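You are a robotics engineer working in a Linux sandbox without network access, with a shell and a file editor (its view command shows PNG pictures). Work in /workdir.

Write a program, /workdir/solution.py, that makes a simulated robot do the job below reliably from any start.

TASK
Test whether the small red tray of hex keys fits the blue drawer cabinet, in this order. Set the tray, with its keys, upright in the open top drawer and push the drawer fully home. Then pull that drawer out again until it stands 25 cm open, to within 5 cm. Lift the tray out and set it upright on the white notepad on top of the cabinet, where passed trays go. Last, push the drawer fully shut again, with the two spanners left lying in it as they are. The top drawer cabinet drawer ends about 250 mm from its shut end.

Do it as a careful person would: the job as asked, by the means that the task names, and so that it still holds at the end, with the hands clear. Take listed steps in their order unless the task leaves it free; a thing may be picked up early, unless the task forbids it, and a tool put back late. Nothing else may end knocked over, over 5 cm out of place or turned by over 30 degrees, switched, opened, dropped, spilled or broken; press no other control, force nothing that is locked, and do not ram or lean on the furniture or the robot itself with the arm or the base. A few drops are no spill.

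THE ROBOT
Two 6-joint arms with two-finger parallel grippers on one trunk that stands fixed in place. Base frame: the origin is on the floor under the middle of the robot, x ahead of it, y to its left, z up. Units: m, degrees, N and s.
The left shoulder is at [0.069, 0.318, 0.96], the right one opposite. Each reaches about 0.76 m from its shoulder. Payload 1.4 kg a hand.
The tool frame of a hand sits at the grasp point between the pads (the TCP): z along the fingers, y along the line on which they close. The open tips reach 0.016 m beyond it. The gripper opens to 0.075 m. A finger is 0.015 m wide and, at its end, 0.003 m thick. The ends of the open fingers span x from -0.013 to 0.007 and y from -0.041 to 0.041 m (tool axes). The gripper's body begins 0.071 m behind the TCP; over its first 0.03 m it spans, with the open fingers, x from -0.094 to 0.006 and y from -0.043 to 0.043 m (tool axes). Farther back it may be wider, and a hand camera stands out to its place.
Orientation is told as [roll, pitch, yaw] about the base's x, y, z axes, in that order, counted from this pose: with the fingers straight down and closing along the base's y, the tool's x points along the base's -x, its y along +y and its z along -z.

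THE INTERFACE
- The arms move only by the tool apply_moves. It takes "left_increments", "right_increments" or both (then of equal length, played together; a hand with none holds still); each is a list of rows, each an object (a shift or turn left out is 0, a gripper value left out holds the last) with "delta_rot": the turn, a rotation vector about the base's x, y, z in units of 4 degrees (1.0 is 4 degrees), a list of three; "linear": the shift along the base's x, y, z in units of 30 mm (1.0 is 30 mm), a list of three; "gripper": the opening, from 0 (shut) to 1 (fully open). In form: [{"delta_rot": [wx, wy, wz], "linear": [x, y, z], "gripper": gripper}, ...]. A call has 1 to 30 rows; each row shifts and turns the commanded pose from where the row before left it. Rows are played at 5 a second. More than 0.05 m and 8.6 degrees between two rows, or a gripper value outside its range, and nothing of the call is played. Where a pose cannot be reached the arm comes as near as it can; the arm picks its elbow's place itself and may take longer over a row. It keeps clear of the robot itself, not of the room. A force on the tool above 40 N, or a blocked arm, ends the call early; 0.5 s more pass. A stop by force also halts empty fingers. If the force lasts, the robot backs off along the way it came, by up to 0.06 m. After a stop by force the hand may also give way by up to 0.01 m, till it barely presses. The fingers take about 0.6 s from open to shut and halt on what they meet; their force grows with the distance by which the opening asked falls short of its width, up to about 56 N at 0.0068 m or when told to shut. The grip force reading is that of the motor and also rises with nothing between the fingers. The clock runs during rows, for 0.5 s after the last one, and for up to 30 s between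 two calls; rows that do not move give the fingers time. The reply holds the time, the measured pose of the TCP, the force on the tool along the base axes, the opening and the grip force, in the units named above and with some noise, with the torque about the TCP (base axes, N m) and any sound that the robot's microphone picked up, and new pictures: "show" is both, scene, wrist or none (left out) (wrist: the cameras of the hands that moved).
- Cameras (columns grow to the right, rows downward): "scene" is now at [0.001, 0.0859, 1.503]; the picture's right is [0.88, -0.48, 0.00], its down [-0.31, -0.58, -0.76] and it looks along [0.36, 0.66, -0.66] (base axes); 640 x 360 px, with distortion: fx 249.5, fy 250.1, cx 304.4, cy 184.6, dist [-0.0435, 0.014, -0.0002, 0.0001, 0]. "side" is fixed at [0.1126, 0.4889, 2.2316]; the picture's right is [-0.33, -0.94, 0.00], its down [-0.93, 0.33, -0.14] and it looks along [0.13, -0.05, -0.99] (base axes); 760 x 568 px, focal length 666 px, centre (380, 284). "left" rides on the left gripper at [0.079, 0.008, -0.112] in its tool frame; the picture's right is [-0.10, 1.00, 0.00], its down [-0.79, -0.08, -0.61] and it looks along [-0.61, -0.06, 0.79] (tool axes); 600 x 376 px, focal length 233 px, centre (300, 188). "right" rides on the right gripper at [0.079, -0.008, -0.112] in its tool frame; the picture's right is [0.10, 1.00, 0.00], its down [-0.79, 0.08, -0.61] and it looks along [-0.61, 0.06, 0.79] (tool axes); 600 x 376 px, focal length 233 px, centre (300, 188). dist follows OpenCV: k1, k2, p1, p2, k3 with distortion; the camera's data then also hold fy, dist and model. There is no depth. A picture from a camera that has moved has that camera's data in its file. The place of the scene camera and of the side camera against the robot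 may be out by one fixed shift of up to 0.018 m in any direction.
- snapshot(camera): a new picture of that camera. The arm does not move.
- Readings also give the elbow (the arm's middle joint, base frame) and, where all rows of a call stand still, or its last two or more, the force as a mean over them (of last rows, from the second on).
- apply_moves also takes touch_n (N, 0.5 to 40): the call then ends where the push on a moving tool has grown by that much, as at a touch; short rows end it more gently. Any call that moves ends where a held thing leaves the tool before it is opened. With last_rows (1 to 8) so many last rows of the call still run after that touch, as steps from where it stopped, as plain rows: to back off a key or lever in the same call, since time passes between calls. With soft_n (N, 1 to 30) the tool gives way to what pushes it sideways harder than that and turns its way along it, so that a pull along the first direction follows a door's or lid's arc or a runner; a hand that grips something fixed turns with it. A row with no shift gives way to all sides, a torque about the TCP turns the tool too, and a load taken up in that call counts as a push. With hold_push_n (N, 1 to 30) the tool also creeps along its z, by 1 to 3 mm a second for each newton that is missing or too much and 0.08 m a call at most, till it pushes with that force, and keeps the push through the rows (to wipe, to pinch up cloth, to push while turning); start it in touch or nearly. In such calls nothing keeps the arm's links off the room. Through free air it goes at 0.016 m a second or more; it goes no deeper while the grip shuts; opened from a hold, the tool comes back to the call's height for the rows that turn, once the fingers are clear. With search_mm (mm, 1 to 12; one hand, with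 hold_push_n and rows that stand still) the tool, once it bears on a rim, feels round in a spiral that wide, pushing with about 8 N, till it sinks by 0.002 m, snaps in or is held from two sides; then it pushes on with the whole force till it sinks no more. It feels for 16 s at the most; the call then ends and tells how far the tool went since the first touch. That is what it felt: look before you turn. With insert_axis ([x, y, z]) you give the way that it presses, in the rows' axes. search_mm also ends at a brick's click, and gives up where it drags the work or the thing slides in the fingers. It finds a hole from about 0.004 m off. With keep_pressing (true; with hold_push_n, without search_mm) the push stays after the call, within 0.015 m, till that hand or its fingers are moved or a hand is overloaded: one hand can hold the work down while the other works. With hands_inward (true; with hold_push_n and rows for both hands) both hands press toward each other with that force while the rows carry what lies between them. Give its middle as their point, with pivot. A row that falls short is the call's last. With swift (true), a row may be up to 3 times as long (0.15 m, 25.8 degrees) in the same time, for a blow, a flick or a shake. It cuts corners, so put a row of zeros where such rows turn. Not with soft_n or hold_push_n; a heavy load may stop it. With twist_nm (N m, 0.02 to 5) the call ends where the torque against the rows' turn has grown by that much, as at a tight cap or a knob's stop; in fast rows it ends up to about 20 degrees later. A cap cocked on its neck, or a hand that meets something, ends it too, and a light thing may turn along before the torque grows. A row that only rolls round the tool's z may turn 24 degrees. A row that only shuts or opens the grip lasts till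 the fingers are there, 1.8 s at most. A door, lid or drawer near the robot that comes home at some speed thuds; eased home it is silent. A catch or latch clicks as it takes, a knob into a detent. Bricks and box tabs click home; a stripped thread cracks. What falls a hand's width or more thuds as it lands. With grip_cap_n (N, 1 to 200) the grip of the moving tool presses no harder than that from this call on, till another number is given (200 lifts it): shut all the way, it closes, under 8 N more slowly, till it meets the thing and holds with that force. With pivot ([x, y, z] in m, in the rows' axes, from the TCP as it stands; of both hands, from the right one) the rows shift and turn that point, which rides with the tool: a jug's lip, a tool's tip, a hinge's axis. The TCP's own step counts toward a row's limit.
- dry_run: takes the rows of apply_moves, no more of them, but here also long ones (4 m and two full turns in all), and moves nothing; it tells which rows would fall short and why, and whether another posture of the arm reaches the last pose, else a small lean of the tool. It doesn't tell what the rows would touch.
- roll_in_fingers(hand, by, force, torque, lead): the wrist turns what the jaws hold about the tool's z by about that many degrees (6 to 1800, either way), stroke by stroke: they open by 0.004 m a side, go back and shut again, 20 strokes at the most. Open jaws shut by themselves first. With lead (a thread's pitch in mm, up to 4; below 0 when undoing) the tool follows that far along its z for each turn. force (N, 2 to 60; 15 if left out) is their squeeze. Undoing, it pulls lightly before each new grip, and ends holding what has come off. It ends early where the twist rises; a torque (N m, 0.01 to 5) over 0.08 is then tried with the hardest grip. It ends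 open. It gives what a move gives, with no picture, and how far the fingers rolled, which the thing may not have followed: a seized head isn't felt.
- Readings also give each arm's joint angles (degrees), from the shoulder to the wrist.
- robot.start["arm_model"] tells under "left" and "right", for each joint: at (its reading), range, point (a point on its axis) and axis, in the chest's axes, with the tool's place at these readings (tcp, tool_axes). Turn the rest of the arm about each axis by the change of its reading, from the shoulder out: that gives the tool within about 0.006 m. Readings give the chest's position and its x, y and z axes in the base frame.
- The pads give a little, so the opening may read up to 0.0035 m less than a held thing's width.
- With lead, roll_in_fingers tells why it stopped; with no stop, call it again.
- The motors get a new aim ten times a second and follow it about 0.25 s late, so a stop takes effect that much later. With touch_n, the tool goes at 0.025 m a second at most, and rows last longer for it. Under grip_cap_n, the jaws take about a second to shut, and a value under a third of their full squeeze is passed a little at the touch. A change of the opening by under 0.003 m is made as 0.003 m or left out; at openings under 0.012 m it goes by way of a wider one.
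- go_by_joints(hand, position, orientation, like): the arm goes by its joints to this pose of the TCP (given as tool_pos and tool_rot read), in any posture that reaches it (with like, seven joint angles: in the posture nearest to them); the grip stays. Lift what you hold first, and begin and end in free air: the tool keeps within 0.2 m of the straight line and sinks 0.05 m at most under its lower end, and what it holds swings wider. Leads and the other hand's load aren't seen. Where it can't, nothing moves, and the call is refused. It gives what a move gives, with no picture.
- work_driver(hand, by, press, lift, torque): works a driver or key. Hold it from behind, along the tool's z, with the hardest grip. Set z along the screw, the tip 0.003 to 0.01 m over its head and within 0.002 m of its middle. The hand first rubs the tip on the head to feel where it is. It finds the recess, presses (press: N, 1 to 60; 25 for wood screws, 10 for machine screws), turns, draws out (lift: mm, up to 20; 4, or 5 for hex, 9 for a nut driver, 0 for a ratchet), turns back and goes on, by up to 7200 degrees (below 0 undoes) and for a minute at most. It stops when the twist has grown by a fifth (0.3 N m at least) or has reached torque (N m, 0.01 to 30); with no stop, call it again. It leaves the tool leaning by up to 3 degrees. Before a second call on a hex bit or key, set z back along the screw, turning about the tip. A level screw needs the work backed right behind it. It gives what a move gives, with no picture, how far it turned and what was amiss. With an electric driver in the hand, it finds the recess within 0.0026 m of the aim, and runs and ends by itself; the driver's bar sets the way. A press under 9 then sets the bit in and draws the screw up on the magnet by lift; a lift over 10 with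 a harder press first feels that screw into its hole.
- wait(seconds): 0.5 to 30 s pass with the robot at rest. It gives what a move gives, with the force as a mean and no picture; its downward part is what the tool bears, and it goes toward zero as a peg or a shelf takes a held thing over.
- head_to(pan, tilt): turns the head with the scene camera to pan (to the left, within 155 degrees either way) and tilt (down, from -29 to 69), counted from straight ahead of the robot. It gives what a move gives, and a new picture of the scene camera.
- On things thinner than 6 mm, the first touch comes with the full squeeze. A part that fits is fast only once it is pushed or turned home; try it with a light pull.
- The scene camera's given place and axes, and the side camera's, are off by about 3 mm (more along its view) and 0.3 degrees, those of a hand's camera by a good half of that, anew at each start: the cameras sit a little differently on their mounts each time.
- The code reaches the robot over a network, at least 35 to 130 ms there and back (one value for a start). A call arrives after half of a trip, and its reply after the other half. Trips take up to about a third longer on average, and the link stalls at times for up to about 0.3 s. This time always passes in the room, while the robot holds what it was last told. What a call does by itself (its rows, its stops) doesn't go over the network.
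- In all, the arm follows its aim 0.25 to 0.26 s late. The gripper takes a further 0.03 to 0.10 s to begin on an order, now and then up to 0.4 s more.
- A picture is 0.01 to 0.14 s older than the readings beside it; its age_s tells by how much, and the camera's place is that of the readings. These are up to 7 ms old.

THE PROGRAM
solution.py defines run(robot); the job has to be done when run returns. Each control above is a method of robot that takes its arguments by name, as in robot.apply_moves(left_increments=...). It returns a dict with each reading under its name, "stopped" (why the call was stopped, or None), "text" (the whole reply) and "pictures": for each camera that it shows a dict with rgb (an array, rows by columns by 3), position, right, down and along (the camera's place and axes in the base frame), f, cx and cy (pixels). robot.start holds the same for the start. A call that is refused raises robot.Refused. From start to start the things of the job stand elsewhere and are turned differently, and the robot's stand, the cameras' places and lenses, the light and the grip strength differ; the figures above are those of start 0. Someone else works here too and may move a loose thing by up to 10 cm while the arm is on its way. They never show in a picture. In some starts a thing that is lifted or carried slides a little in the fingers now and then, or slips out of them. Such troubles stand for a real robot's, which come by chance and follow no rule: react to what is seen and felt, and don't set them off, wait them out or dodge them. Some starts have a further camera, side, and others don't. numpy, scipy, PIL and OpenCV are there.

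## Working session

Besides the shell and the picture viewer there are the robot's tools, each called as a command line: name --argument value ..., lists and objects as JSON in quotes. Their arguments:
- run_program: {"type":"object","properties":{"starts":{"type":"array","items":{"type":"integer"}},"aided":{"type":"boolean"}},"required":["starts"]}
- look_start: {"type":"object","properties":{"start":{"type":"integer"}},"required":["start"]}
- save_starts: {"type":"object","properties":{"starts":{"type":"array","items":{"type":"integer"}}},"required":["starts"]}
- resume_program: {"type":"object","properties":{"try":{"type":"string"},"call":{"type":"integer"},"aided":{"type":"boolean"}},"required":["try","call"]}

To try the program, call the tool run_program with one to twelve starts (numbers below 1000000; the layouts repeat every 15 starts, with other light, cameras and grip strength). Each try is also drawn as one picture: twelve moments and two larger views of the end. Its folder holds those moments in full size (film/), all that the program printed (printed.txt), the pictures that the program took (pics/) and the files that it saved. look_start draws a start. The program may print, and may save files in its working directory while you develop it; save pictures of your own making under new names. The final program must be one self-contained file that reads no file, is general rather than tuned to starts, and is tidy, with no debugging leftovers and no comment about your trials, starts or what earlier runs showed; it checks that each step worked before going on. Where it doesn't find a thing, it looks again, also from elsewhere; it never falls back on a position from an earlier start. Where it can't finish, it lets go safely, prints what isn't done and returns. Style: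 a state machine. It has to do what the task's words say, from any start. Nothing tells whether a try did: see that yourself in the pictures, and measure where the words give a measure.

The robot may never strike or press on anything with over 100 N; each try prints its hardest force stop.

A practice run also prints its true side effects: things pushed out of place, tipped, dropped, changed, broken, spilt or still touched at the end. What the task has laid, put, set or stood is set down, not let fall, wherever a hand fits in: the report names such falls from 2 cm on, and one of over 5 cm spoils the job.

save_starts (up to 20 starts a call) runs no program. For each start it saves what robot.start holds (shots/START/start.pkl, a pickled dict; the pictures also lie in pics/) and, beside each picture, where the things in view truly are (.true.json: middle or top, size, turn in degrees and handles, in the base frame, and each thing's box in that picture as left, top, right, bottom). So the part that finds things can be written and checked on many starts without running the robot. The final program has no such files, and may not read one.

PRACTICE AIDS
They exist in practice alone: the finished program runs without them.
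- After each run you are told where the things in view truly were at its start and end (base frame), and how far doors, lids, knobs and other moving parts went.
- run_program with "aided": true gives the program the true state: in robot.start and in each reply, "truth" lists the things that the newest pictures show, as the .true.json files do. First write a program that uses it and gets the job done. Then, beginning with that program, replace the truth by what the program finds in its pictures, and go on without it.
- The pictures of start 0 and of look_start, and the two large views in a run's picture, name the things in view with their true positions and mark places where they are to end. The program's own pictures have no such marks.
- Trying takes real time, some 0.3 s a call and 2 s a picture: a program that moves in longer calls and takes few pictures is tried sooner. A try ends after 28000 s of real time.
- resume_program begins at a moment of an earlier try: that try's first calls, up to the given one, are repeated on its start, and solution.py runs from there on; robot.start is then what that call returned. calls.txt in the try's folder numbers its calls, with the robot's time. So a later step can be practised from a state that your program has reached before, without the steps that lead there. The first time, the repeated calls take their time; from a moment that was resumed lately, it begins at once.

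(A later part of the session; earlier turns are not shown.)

run_program --starts '[4,7,8,11,14,17,19,20,21,22]' --aided true

```text
start 4: the program ran to its end; ended at 356 s after 131 calls; force stops 0; side effects: none; picture: runs/013_start4/film.png
truly, at the start (base frame, m): hex key tray middle [0.638, -0.433, 0.969], turned -135.0 degrees; top drawer cabinet drawer inside top [0.643, -0.077, 0.837], turned -135.0 degrees; top drawer cabinet drawer middle [0.577, -0.011, 0.863], slid to 0.25 (shut 0.0, open 0.375); notepad middle [0.772, -0.332, 0.964], turned -37.0 degrees; paint brush middle [0.403, -0.474, 0.868], turned -45.0 degrees; blank flange middle [0.304, -0.544, 0.871], turned -135.0 degrees; adjustable spanner middle [0.603, 0.062, 0.845], turned -147.0 degrees; grease tin middle [0.177, -0.601, 0.877], turned -135.0 degrees; 6 mm hex key middle [0.633, -0.432, 0.967], turned -135.0 degrees; 5 mm hex key middle [0.644, -0.433, 0.966], turned -135.0 degrees; 4 mm hex key middle [0.654, -0.435, 0.966], turned -135.0 degrees; spanner middle [0.678, -0.105, 0.841], turned -103.0 degrees
truly, at the end (base frame, m): hex key tray middle [0.772, -0.332, 0.977], turned -180.0 degrees; top drawer cabinet drawer inside top [0.82, -0.254, 0.837], turned -135.0 degrees; top drawer cabinet drawer middle [0.753, -0.188, 0.863], slid to -0.0 (shut 0.0, open 0.375); notepad middle [0.772, -0.332, 0.964], turned -37.0 degrees; blank flange middle [0.304, -0.544, 0.871], turned -135.0 degrees; grease tin middle [0.177, -0.601, 0.877], turned -135.0 degrees; paint brush middle [0.403, -0.474, 0.868], turned -45.0 degrees; bronze bush middle [0.057, -0.665, 0.87], turned -135.0 degrees; bronze bush middle [0.099, -0.707, 0.87], turned -135.0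 degrees; bronze bush middle [0.141, -0.75, 0.87], turned -135.0 degrees
truly, parts that move: top drawer cabinet drawer slides from 0 (shut) to 375 (open) mm: 250 at the start, -0 to 252.4 on the way, -0 at the end; second drawer cabinet drawer slides from 0 (shut) to 375 (open) mm: 0 at the start, 0 to 0 on the way, 0 at the end; third drawer cabinet drawer slides from 0 (shut) to 375 (open) mm: 0 at the start, 0 to 0 on the way, 0 at the end; fourth drawer cabinet drawer slides from 0 (shut) to 375 (open) mm: 0 at the start, 0 to 0 on the way, 0 at the end
Done: the tray fits the drawer and stands on the notepad, and the drawer is shut.
{'FOLD': 1, 'LOOK': 8, 'STOW': 2, 'PUSH': 2, 'PULL': 1, 'PASS': 1, 'NUDGE': 1, 'DONE': 0} cpu 53

start 7: the program ran to its end; ended at 378 s after 141 calls; force stops 0; side effects: none; picture: runs/013_start7/film.png
truly, at the start (base frame, m): hex key tray middle [0.631, -0.426, 0.969], turned -135.0 degrees; top drawer cabinet drawer inside top [0.713, -0.148, 0.837], turned -135.0 degrees; top drawer cabinet drawer middle [0.647, -0.082, 0.863], slid to 0.25 (shut 0.0, open 0.375); notepad middle [0.782, -0.256, 0.964], turned 54.0 degrees; paint brush middle [0.474, -0.544, 0.868], turned -45.0 degrees; blank flange middle [0.375, -0.615, 0.871], turned -135.0 degrees; 6 mm hex key middle [0.627, -0.426, 0.967], turned -135.0 degrees; 5 mm hex key middle [0.637, -0.427, 0.966], turned -135.0 degrees; 4 mm hex key middle [0.647, -0.429, 0.966], turned -135.0 degrees; grease tin middle [0.247, -0.672, 0.877], turned -135.0 degrees; adjustable spanner middle [0.673, -0.009, 0.845], turned -147.0 degrees
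truly, at the end (base frame, m): hex key tray middle [0.782, -0.254, 0.977], turned -173.0 degrees; top drawer cabinet drawer middle [0.824, -0.258, 0.863], slid to -0.0 (shut 0.0, open 0.375); notepad middle [0.782, -0.256, 0.964], turned 54.0 degrees; grease tin middle [0.247, -0.672, 0.877], turned -135.0 degrees; blank flange middle [0.375, -0.615, 0.871], turned -135.0 degrees; bronze bush middle [0.127, -0.735, 0.87], turned -135.0 degrees; paint brush middle [0.474, -0.544, 0.868], turned -45.0 degrees; bronze bush middle [0.17, -0.778, 0.87], turned -135.0 degrees
truly, parts that move: top drawer cabinet drawer slides from 0 (shut) to 375 (open) mm: 250 at the start, 0 to 255.9 on the way, -0 at the end; second drawer cabinet drawer slides from 0 (shut) to 375 (open) mm: 0 at the start, 0 to 0 on the way, 0 at the end; third drawer cabinet drawer slides from 0 (shut) to 375 (open) mm: 0 at the start, 0 to 0 on the way, 0 at the end; fourth drawer cabinet drawer slides from 0 (shut) to 375 (open) mm: 0 at the start, 0 to 0 on the way, 0 at the end
While trying to set the tray in the drawer: the right arm was stopped: stopped in row 3 (right hand): the held thing left the tool; the commanded pose is now the measured one.
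Done: the tray fits the drawer and stands on the notepad, and the drawer is shut.
{'FOLD': 1, 'LOOK': 9, 'STOW': 3, 'PUSH': 2, 'PULL': 1, 'PASS': 1, 'NUDGE': 1, 'DONE': 0} cpu 60

start 8: the program ran to its end; ended at 269 s after 98 calls; force stops 0; side effects: none; picture: runs/013_start8/film.png
truly, at the start (base frame, m): hex key tray middle [0.549, -0.29, 0.969], turned -135.0 degrees; top drawer cabinet drawer inside top [0.643, -0.077, 0.837], turned -135.0 degrees; top drawer cabinet drawer middle [0.577, -0.011, 0.863], slid to 0.25 (shut 0.0, open 0.375); notepad middle [0.725, -0.286, 0.964], turned -42.0 degrees; paint brush middle [0.403, -0.474, 0.868], turned -45.0 degrees; 6 mm hex key middle [0.544, -0.289, 0.967], turned -135.0 degrees; blank flange middle [0.304, -0.544, 0.871], turned -135.0 degrees; 5 mm hex key middle [0.554, -0.291, 0.966], turned -135.0 degrees; 4 mm hex key middle [0.565, -0.292, 0.966], turned -135.0 degrees; adjustable spanner middle [0.603, 0.062, 0.845], turned -147.0 degrees; grease tin middle [0.177, -0.601, 0.877], turned -135.0 degrees; spanner middle [0.678, -0.105, 0.841], turned -103.0 degrees; bronze bush middle [0.057, -0.665, 0.87], turned -135.0 degrees
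truly, at the end (base frame, m): hex key tray middle [0.723, -0.288, 0.977], turned -173.0 degrees; top drawer cabinet drawer middle [0.753, -0.188, 0.863], slid to -0.0 (shut 0.0, open 0.375); notepad middle [0.726, -0.286, 0.964], turned -42.0 degrees; blank flange middle [0.304, -0.544, 0.871], turned -135.0 degrees; grease tin middle [0.177, -0.601, 0.877], turned -135.0 degrees; paint brush middle [0.403, -0.474, 0.868], turned -45.0 degrees; bronze bush middle [0.057, -0.665, 0.87], turned -135.0 degrees; bronze bush middle [0.099, -0.707, 0.87], turned -135.0 degrees; bronze bush middle [0.141, -0.75, 0.87], turned -135.0 degrees
truly, parts that move: top drawer cabinet drawer slides from 0 (shut) to 375 (open) mm: 250 at the start, -0 to 252.5 on the way, -0 at the end; second drawer cabinet drawer slides from 0 (shut) to 375 (open) mm: 0 at the start, 0 to 0 on the way, 0 at the end; third drawer cabinet drawer slides from 0 (shut) to 375 (open) mm: 0 at the start, 0 to 0 on the way, 0 at the end; fourth drawer cabinet drawer slides from 0 (shut) to 375 (open) mm: 0 at the start, 0 to 0 on the way, 0 at the end
Done: the tray fits the drawer and stands on the notepad, and the drawer is shut.
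{'FOLD': 1, 'LOOK': 6, 'STOW': 1, 'PUSH': 2, 'PULL': 1, 'PASS': 1, 'NUDGE': 0, 'DONE': 0} cpu 39

start 11: the program ran to its end; ended at 318 s after 114 calls; force stops 0; side effects: none; picture: runs/013_start11/film.png
truly, at the start (base frame, m): hex key tray middle [0.607, -0.402, 0.969], turned -135.0 degrees; top drawer cabinet drawer inside top [0.643, -0.077, 0.837], turned -135.0 degrees; top drawer cabinet drawer middle [0.577, -0.011, 0.863], slid to 0.25 (shut 0.0, open 0.375); notepad middle [0.74, -0.467, 0.964], turned -138.0 degrees; paint brush middle [0.403, -0.474, 0.868], turned -45.0 degrees; blank flange middle [0.304, -0.544, 0.871], turned -135.0 degrees; 6 mm hex key middle [0.603, -0.402, 0.967], turned -135.0 degrees; adjustable spanner middle [0.603, 0.062, 0.845], turned -147.0 degrees; 5 mm hex key middle [0.613, -0.403, 0.966], turned -135.0 degrees; 4 mm hex key middle [0.623, -0.404, 0.966], turned -135.0 degrees; spanner middle [0.678, -0.105, 0.841], turned -103.0 degrees; bronze bush middle [0.057, -0.665, 0.87], turned -135.0 degrees
truly, at the end (base frame, m): hex key tray middle [0.735, -0.465, 0.977], turned 163.0 degrees; top drawer cabinet drawer inside top [0.82, -0.254, 0.837], turned -135.0 degrees; top drawer cabinet drawer middle [0.753, -0.188, 0.863], slid to -0.0 (shut 0.0, open 0.375); notepad middle [0.74, -0.467, 0.964], turned -138.0 degrees; grease tin middle [0.177, -0.601, 0.877], turned -135.0 degrees; blank flange middle [0.304, -0.544, 0.871], turned -135.0 degrees; paint brush middle [0.403, -0.474, 0.868], turned -45.0 degrees; bronze bush middle [0.057, -0.665, 0.87], turned -135.0 degrees; bronze bush middle [0.099, -0.707, 0.87], turned -135.0 degrees; bronze bush middle [0.141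, -0.75, 0.87], turned -135.0 degrees
truly, parts that move: top drawer cabinet drawer slides from 0 (shut) to 375 (open) mm: 250 at the start, -0 to 258.5 on the way, -0 at the end; second drawer cabinet drawer slides from 0 (shut) to 375 (open) mm: 0 at the start, 0 to 0 on the way, 0 at the end; third drawer cabinet drawer slides from 0 (shut) to 375 (open) mm: 0 at the start, 0 to 0 on the way, 0 at the end; fourth drawer cabinet drawer slides from 0 (shut) to 375 (open) mm: 0 at the start, 0 to 0 on the way, 0 at the end
Done: the tray fits the drawer and stands on the notepad, and the drawer is shut.
{'FOLD': 1, 'LOOK': 7, 'STOW': 1, 'PUSH': 2, 'PULL': 1, 'PASS': 1, 'NUDGE': 1, 'DONE': 0} cpu 50

start 14: the program ran to its end; ended at 328 s after 120 calls; force stops 0; side effects: none; picture: runs/013_start14/film.png
truly, at the start (base frame, m): hex key tray middle [0.598, -0.393, 0.969], turned -135.0 degrees; top drawer cabinet drawer inside top [0.643, -0.077, 0.837], turned -135.0 degrees; top drawer cabinet drawer middle [0.577, -0.011, 0.863], slid to 0.25 (shut 0.0, open 0.375); notepad middle [0.786, -0.423, 0.964], turned -48.0 degrees; paint brush middle [0.403, -0.474, 0.868], turned -45.0 degrees; blank flange middle [0.304, -0.544, 0.871], turned -135.0 degrees; 6 mm hex key middle [0.594, -0.392, 0.967], turned -135.0 degrees; 5 mm hex key middle [0.604, -0.394, 0.966], turned -135.0 degrees; adjustable spanner middle [0.603, 0.062, 0.845], turned -147.0 degrees; 4 mm hex key middle [0.614, -0.395, 0.966], turned -135.0 degrees; grease tin middle [0.177, -0.601, 0.877], turned -135.0 degrees; spanner middle [0.678, -0.105, 0.841], turned -103.0 degrees; bronze bush middle [0.057, -0.665, 0.87], turned -135.0 degrees
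truly, at the end (base frame, m): hex key tray middle [0.785, -0.419, 0.977], turned 172.0 degrees; top drawer cabinet drawer inside top [0.82, -0.254, 0.837], turned -135.0 degrees; top drawer cabinet drawer middle [0.753, -0.188, 0.863], slid to -0.0 (shut 0.0, open 0.375); notepad middle [0.786, -0.423, 0.964], turned -49.0 degrees; grease tin middle [0.177, -0.601, 0.877], turned -135.0 degrees; blank flange middle [0.304, -0.544, 0.871], turned -135.0 degrees; bronze bush middle [0.057, -0.665, 0.87], turned -135.0 degrees; paint brush middle [0.403, -0.474, 0.868], turned -45.0 degrees; bronze bush middle [0.099, -0.707, 0.87], turned -135.0 degrees; bronze bush middle [0.141, -0.75, 0.87], turned -135.0 degrees
truly, parts that move: top drawer cabinet drawer slides from 0 (shut) to 375 (open) mm: 250 at the start, 0 to 252.2 on the way, -0 at the end; second drawer cabinet drawer slides from 0 (shut) to 375 (open) mm: 0 at the start, 0 to 0 on the way, 0 at the end; third drawer cabinet drawer slides from 0 (shut) to 375 (open) mm: 0 at the start, 0 to 0 on the way, 0 at the end; fourth drawer cabinet drawer slides from 0 (shut) to 375 (open) mm: 0 at the start, 0 to 0 on the way, 0 at the end
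Done: the tray fits the drawer and stands on the notepad, and the drawer is shut.
{'FOLD': 1, 'LOOK': 7, 'STOW': 1, 'PUSH': 2, 'PULL': 1, 'PASS': 1, 'NUDGE': 1, 'DONE': 0} cpu 46

start 17: the program ran to its end; ended at 273 s after 92 calls; force stops 0; side effects: none; picture: runs/013_start17/film.png
truly, at the start (base frame, m): hex key tray middle [0.519, -0.385, 0.969], turned -135.0 degrees; top drawer cabinet drawer inside top [0.608, -0.113, 0.837], turned -135.0 degrees; top drawer cabinet drawer middle [0.541, -0.046, 0.863], slid to 0.2498 (shut 0.0, open 0.375); notepad middle [0.697, -0.243, 0.964], turned 101.0 degrees; 6 mm hex key middle [0.514, -0.384, 0.967], turned -135.0 degrees; 5 mm hex key middle [0.525, -0.385, 0.966], turned -135.0 degrees; 4 mm hex key middle [0.535, -0.387, 0.966], turned -135.0 degrees; paint brush middle [0.368, -0.509, 0.868], turned -45.0 degrees; adjustable spanner middle [0.567, 0.026, 0.845], turned -147.0 degrees; blank flange middle [0.269, -0.58, 0.871], turned -135.0 degrees; spanner middle [0.643, -0.141, 0.841], turned -103.0 degrees; grease tin middle [0.141, -0.636, 0.877], turned -135.0 degrees; second drawer cabinet drawer middle [0.718, -0.223, 0.755], slid to 0.0 (shut 0.0, open 0.375)
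truly, at the end (base frame, m): hex key tray middle [0.699, -0.245, 0.977], turned -170.0 degrees; top drawer cabinet drawer inside top [0.784, -0.289, 0.837], turned -135.0 degrees; top drawer cabinet drawer middle [0.718, -0.223, 0.863], slid to 0.0002 (shut 0.0, open 0.375); notepad middle [0.697, -0.243, 0.964], turned 101.0 degrees; blank flange middle [0.269, -0.58, 0.871], turned -135.0 degrees; grease tin middle [0.141, -0.636, 0.877], turned -135.0 degrees; paint brush middle [0.368, -0.509, 0.868], turned -45.0 degrees; bronze bush middle [0.021, -0.7, 0.87], turned -135.0 degrees; bronze bush middle [0.064, -0.742, 0.87], turned -135.0 degrees; bronze bush middle [0.106, -0.785, 0.87], turned -135.0 degrees
truly, parts that move: top drawer cabinet drawer slides from 0 (shut) to 375 (open) mm: 249.8 at the start, 0.2 to 252.7 on the way, 0.2 at the end; second drawer cabinet drawer slides from 0 (shut) to 375 (open) mm: 0 at the start, 0 to 0 on the way, 0 at the end; third drawer cabinet drawer slides from 0 (shut) to 375 (open) mm: 0 at the start, 0 to 0 on the way, 0 at the end; fourth drawer cabinet drawer slides from 0 (shut) to 375 (open) mm: 0 at the start, 0 to 0 on the way, 0 at the end
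Done: the tray fits the drawer and stands on the notepad, and the drawer is shut.
{'FOLD': 1, 'LOOK': 6, 'STOW': 1, 'PUSH': 2, 'PULL': 1, 'PASS': 1, 'NUDGE': 0, 'DONE': 0} cpu 40

start 19: the program ran to its end; ended at 360 s after 136 calls; force stops 0; side effects: none; picture: runs/013_start19/film.png
truly, at the start (base frame, m): hex key tray middle [0.638, -0.433, 0.969], turned -135.0 degrees; top drawer cabinet drawer inside top [0.643, -0.077, 0.837], turned -135.0 degrees; top drawer cabinet drawer middle [0.577, -0.011, 0.863], slid to 0.25 (shut 0.0, open 0.375); notepad middle [0.772, -0.332, 0.964], turned -37.0 degrees; paint brush middle [0.403, -0.474, 0.868], turned -45.0 degrees; blank flange middle [0.304, -0.544, 0.871], turned -135.0 degrees; adjustable spanner middle [0.603, 0.062, 0.845], turned -147.0 degrees; 6 mm hex key middle [0.633, -0.432, 0.967], turned -135.0 degrees; 5 mm hex key middle [0.644, -0.433, 0.966], turned -135.0 degrees; 4 mm hex key middle [0.654, -0.435, 0.966], turned -135.0 degrees; spanner middle [0.678, -0.105, 0.841], turned -103.0 degrees; bronze bush middle [0.057, -0.665, 0.87], turned -135.0 degrees
truly, at the end (base frame, m): hex key tray middle [0.772, -0.332, 0.977], turned 180.0 degrees; top drawer cabinet drawer inside top [0.82, -0.254, 0.837], turned -135.0 degrees; top drawer cabinet drawer middle [0.753, -0.188, 0.863], slid to -0.0 (shut 0.0, open 0.375); notepad middle [0.772, -0.332, 0.964], turned -37.0 degrees; grease tin middle [0.177, -0.601, 0.877], turned -135.0 degrees; blank flange middle [0.304, -0.544, 0.871], turned -135.0 degrees; bronze bush middle [0.057, -0.665, 0.87], turned -135.0 degrees; paint brush middle [0.403, -0.474, 0.868], turned -45.0 degrees; bronze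 bush middle [0.099, -0.707, 0.87], turned -135.0 degrees; bronze bush middle [0.141, -0.75, 0.87], turned -135.0 degrees
truly, parts that move: top drawer cabinet drawer slides from 0 (shut) to 375 (open) mm: 250 at the start, 0 to 253.5 on the way, -0 at the end; second drawer cabinet drawer slides from 0 (shut) to 375 (open) mm: 0 at the start, 0 to 0 on the way, 0 at the end; third drawer cabinet drawer slides from 0 (shut) to 375 (open) mm: 0 at the start, 0 to 0 on the way, 0 at the end; fourth drawer cabinet drawer slides from 0 (shut) to 375 (open) mm: 0 at the start, 0 to 0 on the way, 0 at the end
Done: the tray fits the drawer and stands on the notepad, and the drawer is shut.
{'FOLD': 1, 'LOOK': 8, 'STOW': 2, 'PUSH': 2, 'PULL': 1, 'PASS': 1, 'NUDGE': 1, 'DONE': 0} cpu 52

start 20: the program ran to its end; ended at 323 s after 117 calls; force stops 0; side effects: none; picture: runs/013_start20/film.png
truly, at the start (base frame, m): hex key tray middle [0.568, -0.271, 0.969], turned -135.0 degrees; top drawer cabinet drawer inside top [0.643, -0.077, 0.837], turned -135.0 degrees; top drawer cabinet drawer middle [0.577, -0.011, 0.863], slid to 0.25 (shut 0.0, open 0.375); notepad middle [0.769, -0.152, 0.964], turned -167.0 degrees; paint brush middle [0.403, -0.474, 0.868], turned -45.0 degrees; blank flange middle [0.304, -0.544, 0.871], turned -135.0 degrees; 6 mm hex key middle [0.563, -0.27, 0.967], turned -135.0 degrees; 5 mm hex key middle [0.574, -0.272, 0.966], turned -135.0 degrees; 4 mm hex key middle [0.584, -0.273, 0.966], turned -135.0 degrees; adjustable spanner middle [0.603, 0.062, 0.845], turned -147.0 degrees; spanner middle [0.678, -0.105, 0.841], turned -103.0 degrees; bronze bush middle [0.057, -0.665, 0.87], turned -135.0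 degrees
truly, at the end (base frame, m): hex key tray middle [0.77, -0.149, 0.977], turned -165.0 degrees; top drawer cabinet drawer inside top [0.82, -0.254, 0.837], turned -135.0 degrees; top drawer cabinet drawer middle [0.753, -0.188, 0.863], slid to -0.0 (shut 0.0, open 0.375); notepad middle [0.77, -0.152, 0.964], turned -167.0 degrees; blank flange middle [0.304, -0.544, 0.871], turned -135.0 degrees; grease tin middle [0.177, -0.601, 0.877], turned -135.0 degrees; paint brush middle [0.403, -0.474, 0.868], turned -45.0 degrees; bronze bush middle [0.099, -0.707, 0.87], turned -135.0 degrees; bronze bush middle [0.141, -0.75, 0.87], turned -135.0 degrees
truly, parts that move: top drawer cabinet drawer slides from 0 (shut) to 375 (open) mm: 250 at the start, -0 to 254 on the way, -0 at the end; second drawer cabinet drawer slides from 0 (shut) to 375 (open) mm: 0 at the start, 0 to 0 on the way, 0 at the end; third drawer cabinet drawer slides from 0 (shut) to 375 (open) mm: 0 at the start, 0 to 0 on the way, 0 at the end; fourth drawer cabinet drawer slides from 0 (shut) to 375 (open) mm: 0 at the start, 0 to 0 on the way, 0 at the end
Done: the tray fits the drawer and stands on the notepad, and the drawer is shut.
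{'FOLD': 1, 'LOOK': 7, 'STOW': 1, 'PUSH': 2, 'PULL': 1, 'PASS': 1, 'NUDGE': 1, 'DONE': 0} cpu 49

start 21: the program ran to its end; ended at 321 s after 121 calls; force stops 0; side effects: none; picture: runs/013_start21/film.png
truly, at the start (base frame, m): hex key tray middle [0.557, -0.423, 0.969], turned -135.0 degrees; top drawer cabinet drawer inside top [0.643, -0.148, 0.837], turned -135.0 degrees; top drawer cabinet drawer middle [0.577, -0.082, 0.863], slid to 0.25 (shut 0.0, open 0.375); notepad middle [0.82, -0.29, 0.964], turned -60.0 degrees; blank flange middle [0.304, -0.615, 0.871], turned -135.0 degrees; grease tin middle [0.177, -0.672, 0.877], turned -135.0 degrees; paint brush middle [0.403, -0.544, 0.868], turned -45.0 degrees; bronze bush middle [0.057, -0.735, 0.87], turned -135.0 degrees; bronze bush middle [0.099, -0.778, 0.87], turned -135.0 degrees; 6 mm hex key middle [0.553, -0.422, 0.967], turned -135.0 degrees; 5 mm hex key middle [0.563, -0.424, 0.966], turned -135.0 degrees; 4 mm hex key middle [0.573, -0.425, 0.966], turned -135.0 degrees; adjustable spanner middle [0.603, -0.009, 0.845], turned -147.0 degrees; measuring jug middle [0.361, -0.884, 0.932], turned 65.0 degrees; oil can middle [0.523, -0.792, 0.953], turned -125.0 degrees
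truly, at the end (base frame, m): hex key tray middle [0.821, -0.291, 0.977], turned -178.0 degrees; top drawer cabinet drawer middle [0.753, -0.258, 0.863], slid to -0.0 (shut 0.0, open 0.375); notepad middle [0.82, -0.29, 0.964], turned -60.0 degrees; blank flange middle [0.304, -0.615, 0.871], turned -135.0 degrees; paint brush middle [0.403, -0.544, 0.868], turned -45.0 degrees; grease tin middle [0.177, -0.672, 0.877], turned -135.0 degrees; bronze bush middle [0.057, -0.735, 0.87], turned -135.0 degrees; bronze bush middle [0.099, -0.778, 0.87], turned -135.0 degrees
truly, parts that move: top drawer cabinet drawer slides from 0 (shut) to 375 (open) mm: 250 at the start, -0 to 253.2 on the way, -0 at the end; second drawer cabinet drawer slides from 0 (shut) to 375 (open) mm: 0 at the start, 0 to 0 on the way, 0 at the end; third drawer cabinet drawer slides from 0 (shut) to 375 (open) mm: 0 at the start, 0 to 0 on the way, 0 at the end; fourth drawer cabinet drawer slides from 0 (shut) to 375 (open) mm: 0 at the start, 0 to 0 on the way, 0 at the end
Done: the tray fits the drawer and stands on the notepad, and the drawer is shut.
{'FOLD': 1, 'LOOK': 7, 'STOW': 1, 'PUSH': 2, 'PULL': 1, 'PASS': 1, 'NUDGE': 1, 'DONE': 0} cpu 48

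start 22: the program ran to its end; ended at 350 s after 128 calls; force stops 0; side effects: none; picture: runs/013_start22/film.png
truly, at the start (base frame, m): hex key tray middle [0.631, -0.426, 0.969], turned -135.0 degrees; top drawer cabinet drawer inside top [0.713, -0.148, 0.837], turned -135.0 degrees; top drawer cabinet drawer middle [0.647, -0.082, 0.863], slid to 0.25 (shut 0.0, open 0.375); notepad middle [0.782, -0.256, 0.964], turned 54.0 degrees; paint brush middle [0.474, -0.544, 0.868], turned -45.0 degrees; blank flange middle [0.375, -0.615, 0.871], turned -135.0 degrees; 6 mm hex key middle [0.627, -0.426, 0.967], turned -135.0 degrees; 5 mm hex key middle [0.637, -0.427, 0.966], turned -135.0 degrees; 4 mm hex key middle [0.647, -0.429, 0.966], turned -135.0 degrees; grease tin middle [0.247, -0.672, 0.877], turned -135.0 degrees; adjustable spanner middle [0.673, -0.009, 0.845], turned -147.0 degrees
truly, at the end (base frame, m): hex key tray middle [0.783, -0.253, 0.977], turned -175.0 degrees; top drawer cabinet drawer middle [0.824, -0.258, 0.863], slid to -0.0 (shut 0.0, open 0.375); notepad middle [0.782, -0.256, 0.964], turned 54.0 degrees; grease tin middle [0.247, -0.672, 0.877], turned -135.0 degrees; blank flange middle [0.375, -0.615, 0.871], turned -135.0 degrees; bronze bush middle [0.127, -0.735, 0.87], turned -135.0 degrees; paint brush middle [0.474, -0.544, 0.868], turned -45.0 degrees; bronze bush middle [0.17, -0.778, 0.87], turned -135.0 degrees
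truly, parts that move: top drawer cabinet drawer slides from 0 (shut) to 375 (open) mm: 250 at the start, -0 to 256.1 on the way, -0 at the end; second drawer cabinet drawer slides from 0 (shut) to 375 (open) mm: 0 at the start, 0 to 0 on the way, 0 at the end; third drawer cabinet drawer slides from 0 (shut) to 375 (open) mm: 0 at the start, 0 to 0 on the way, 0 at the end; fourth drawer cabinet drawer slides from 0 (shut) to 375 (open) mm: 0 at the start, 0 to 0 on the way, 0 at the end
Done: the tray fits the drawer and stands on the notepad, and the drawer is shut.
{'FOLD': 1, 'LOOK': 8, 'STOW': 2, 'PUSH': 2, 'PULL': 1, 'PASS': 1, 'NUDGE': 1, 'DONE': 0} cpu 53
```

```bash
cd /workdir && ls && cp -r src old/src_013 && wc -l src/*.py && cat build.sh && cat src/a_geom.py
```

```text
__pycache__
build.sh
dev
old
pics
runs
shots
solution.py
src
start0
  203 src/a_geom.py
  259 src/b_kin.py
  371 src/c_see.py
  197 src/d_plan.py
  420 src/e_job.py
 1450 total
#!/bin/sh
cd /workdir
if [ "$1" = final ]; then cat src/*.py > solution.py; else cat src/*.py dev/debug.py | sed 's/^        shown = all(shares/        _D["shares"] = shares\n&/' > solution.py; fi
python -m py_compile solution.py && wc -l solution.py
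"""Tests whether the tray of hex keys fits the top drawer, then sets it on the notepad."""
import contextlib
import enum
import functools
import itertools

import cv2
import numpy as np
from scipy import ndimage
from scipy.optimize import linprog
from scipy.sparse.csgraph import dijkstra
from scipy.spatial.transform import Rotation

# Sizes in metres. The cabinet's frame lies on the floor under the middle of its front, with x to the right
# and y into the cabinet. The frames of the tray and the notepad lie in the middle of their undersides.
TOP_Z, RIM_Z, BEAM_Z = 0.960, 0.9696, 0.931
HALF_WIDTH, DEPTH, RIM = 0.3408, 0.4565, 0.008
FRONT_HALF, FRONT_THICK, FRONT_Z = 0.3145, 0.0127, (0.824, 0.9305)
RAIL_HALF, RAIL_OUT, RAIL_Z = 0.292, 0.036, (0.9037, 0.9278)
INSIDE_HALF, FLOOR_Z, SIDE_Z = 0.300, 0.837, 0.908
TRAVEL, TEST_OPENING = 0.375, 0.25
TRAY, TRAY_WALL = np.array([0.120, 0.064, 0.018]), 0.004
PAD, BINDING = np.array([0.105, 0.148, 0.008]), 0.0216

UP = np.array([0.0, 0.0, 1.0])
FINGERS_DOWN = np.diag([-1.0, 1.0, -1.0])


class Trouble(Exception):
    """A step cannot be carried out as things stand."""


# ---------------------------------------------------------------------------------------------------------
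# Geometry. Angles are in degrees, poses are 4 x 4 matrices, and most functions take arrays of them.
# ---------------------------------------------------------------------------------------------------------
def length(v):
    return np.linalg.norm(v, axis=-1)


def unit(v):
    return v / np.maximum(length(v), 1e-12)[..., None]


def dot(a, b):
    return (a * b).sum(-1)


def wrap(angle, period=360.0):
    return (angle + period / 2) % period - period / 2


def grid(*axes):
    return [g.ravel() for g in np.meshgrid(*axes, indexing="ij")]


def vector(x, y, z):
    return np.stack(np.broadcast_arrays(x, y, z), -1).astype(float)


def turn(axis, degrees):
    a = np.radians(np.asarray(degrees, float))
    i, j = (axis + 1) % 3, (axis + 2) % 3
    m = np.zeros(a.shape + (3, 3))
    m[..., axis, axis] = 1
    m[..., i, i] = m[..., j, j] = np.cos(a)
    m[..., j, i], m[..., i, j] = np.sin(a), -np.sin(a)
    return m


def frame(position=(0, 0, 0), rotation=np.eye(3)):
    position, rotation = np.asarray(position, float), np.asarray(rotation, float)
    t = np.zeros(np.broadcast_shapes(position.shape[:-1], rotation.shape[:-2]) + (4, 4))
    t[..., :3, :3], t[..., :3, 3], t[..., 3, 3] = rotation, position, 1
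    return t


def flat(x, y, z, yaw):
    return frame(vector(x, y, z), turn(2, yaw))


def invert(t):
    r = np.swapaxes(t[..., :3, :3], -1, -2)
    return frame(-(r @ t[..., :3, 3:])[..., 0], r)


def apply(t, points):
    return np.asarray(points, float) @ np.swapaxes(t[..., :3, :3], -1, -2) + t[..., None, :3, 3]


def place_of(t):
    return t[..., :3, 3]


def shifted(t, shift):
    return frame(place_of(t) + shift, t[..., :3, :3])


def bearing(v):
    return np.degrees(np.arctan2(v[..., 1], v[..., 0]))


def yaw_of(t):
    return bearing(t[..., :3, 0])


def tilt_of(t):
    return np.degrees(np.arccos(np.clip(t[..., 2, 2], -1, 1)))


def levelled(t, z):
    return flat(t[0, 3], t[1, 3], z, yaw_of(t))


def rotation_between(a, b):
    """The rotation vector, in base axes, that turns frame a into frame b."""
    return Rotation.from_matrix(b[..., :3, :3] @ np.swapaxes(a[..., :3, :3], -1, -2)).as_rotvec(degrees=True)


def blend(a, b, count):
    """Frames along the straight way from a to b, both included."""
    f = np.linspace(0, 1, count)[:, None]
    return frame(place_of(a) + f * (place_of(b) - place_of(a)),
                 Rotation.from_rotvec(f * rotation_between(a, b), degrees=True).as_matrix() @ a[:3, :3])


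class Box:
    def __init__(self, pose, low, high, colour="", part=""):
        self.pose, self.colour, self.part = pose, colour, part
        self.low, self.high = np.minimum(low, high).astype(float), np.maximum(low, high).astype(float)

    def distance(self, points):
        middle = place_of(self.pose) @ self.pose[:3, :3] + (self.low + self.high) / 2
        local = self.pose[:3, :3].T @ points.reshape(-1, 3).T - middle[:, None]
        d = np.abs(local) - (self.high - self.low)[:, None] / 2
        return (np.sqrt((np.maximum(d, 0) ** 2).sum(0)) + np.minimum(d.max(0), 0)).reshape(points.shape[:-1])

    def hit(self, origin, rays):
        """The distance along each ray to the box, infinite where it is missed."""
        start = (origin - place_of(self.pose)) @ self.pose[:3, :3]
        d = rays @ self.pose[:3, :3]
        d = np.where(np.abs(d) < 1e-9, 1e-9, d)
        a, b = (self.low - start) / d, (self.high - start) / d
        near, far = np.minimum(a, b).max(-1), np.maximum(a, b).min(-1)
        return np.where((near < far) & (near > 0), near, np.inf)


def distance_to(boxes, points):
    return np.min([box.distance(points) for box in boxes], axis=0)


def cabinet_boxes(pose):
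    w = HALF_WIDTH
    shapes = [([-w, 0, BEAM_Z], [w, DEPTH, TOP_Z - 1e-4], "blue"),
              ([-w + RIM, RIM, BEAM_Z + 0.01], [w - RIM, DEPTH - RIM, TOP_Z], "dark"),
              ([-w, DEPTH - RIM, BEAM_Z], [w, DEPTH, RIM_Z], "blue"),
              ([-w, 0, BEAM_Z], [w, RIM, RIM_Z], "blue"),
              ([-w, 0, 0], [w, DEPTH, FRONT_Z[0] - 0.003], "blue"),
              ([-RAIL_HALF, -RAIL_OUT, 0], [RAIL_HALF, 0, FRONT_Z[0] - 0.005], "mixed")]
    for s in (-1, 1):
        shapes += [([s * w, 0, BEAM_Z], [s * (w - RIM), DEPTH, RIM_Z], "blue"),
                   ([s * w, 0, 0], [s * (FRONT_HALF + 0.003), DEPTH, BEAM_Z], "blue")]
    return [Box(pose, *shape, "cabinet") for shape in shapes]


def drawer_boxes(pose):
    w, sheet = INSIDE_HALF, 0.004
    shapes = [([-FRONT_HALF, 0, FRONT_Z[0]], [FRONT_HALF, FRONT_THICK, FRONT_Z[1]], "blue"),
              ([-RAIL_HALF, -RAIL_OUT, RAIL_Z[1] - sheet], [RAIL_HALF, 0, RAIL_Z[1]], "metal"),
              ([-RAIL_HALF, -RAIL_OUT, RAIL_Z[0]], [RAIL_HALF, sheet - RAIL_OUT, RAIL_Z[1]], "metal"),
              ([-w, FRONT_THICK, FRONT_Z[0] + sheet], [w, 0.42, FLOOR_Z], "dark"),
              ([-w, FRONT_THICK, FLOOR_Z], [w, FRONT_THICK + sheet, SIDE_Z], "dark"),
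              ([-w, 0.39, FLOOR_Z], [w, 0.42, BEAM_Z], "mixed")]
    shapes += [([s * w, FRONT_THICK, FRONT_Z[0] + sheet], [s * (w + sheet), 0.42, SIDE_Z], "dark") for s in (-1, 1)]
    return [Box(pose, *shape, "drawer") for shape in shapes]


def tray_boxes(pose):
    return [Box(pose, TRAY * [-0.5, -0.5, 0], TRAY * [0.5, 0.5, 1], "red", "tray")]


def pad_boxes(pose):
    x, y, z = PAD * [0.5, 0.5, 1]
    return [Box(pose, [-x, -y, 0], [x, y - BINDING, z], "white", "pad"),
            Box(pose, [-x, y - BINDING, 0], [x, y, z], "red", "pad")]


def room_boxes(cabinet):
    """Space beside and behind the cabinet that is left to walls, benches and what stands on them."""
    return [Box(cabinet, [HALF_WIDTH + 0.01, -0.15, 0], [1.5, 0.6, 0.92]),
            Box(cabinet, [HALF_WIDTH + 0.09, 0.25, 0], [1.5, 0.6, 1.06]),
            Box(cabinet, [-1.5, -0.6, 0], [-HALF_WIDTH - 0.02, 0.6, 2]),
            Box(cabinet, [-1.5, DEPTH + 0.02, 0], [1.5, 1, 2])]


def rim_boxes(drawer):
    """Space round the drawer's walls, so that no part of a hand that reaches into it hangs down outside."""
    return [Box(drawer, [INSIDE_HALF, -0.1, SIDE_Z - 0.1], [INSIDE_HALF + 0.1, TRAVEL, SIDE_Z]),
            Box(drawer, [-FRONT_HALF, -0.1, SIDE_Z - 0.1], [FRONT_HALF, 0, RAIL_Z[1]])]


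SHAPES = {"cabinet": cabinet_boxes, "drawer": drawer_boxes, "tray": tray_boxes, "pad": pad_boxes}
```

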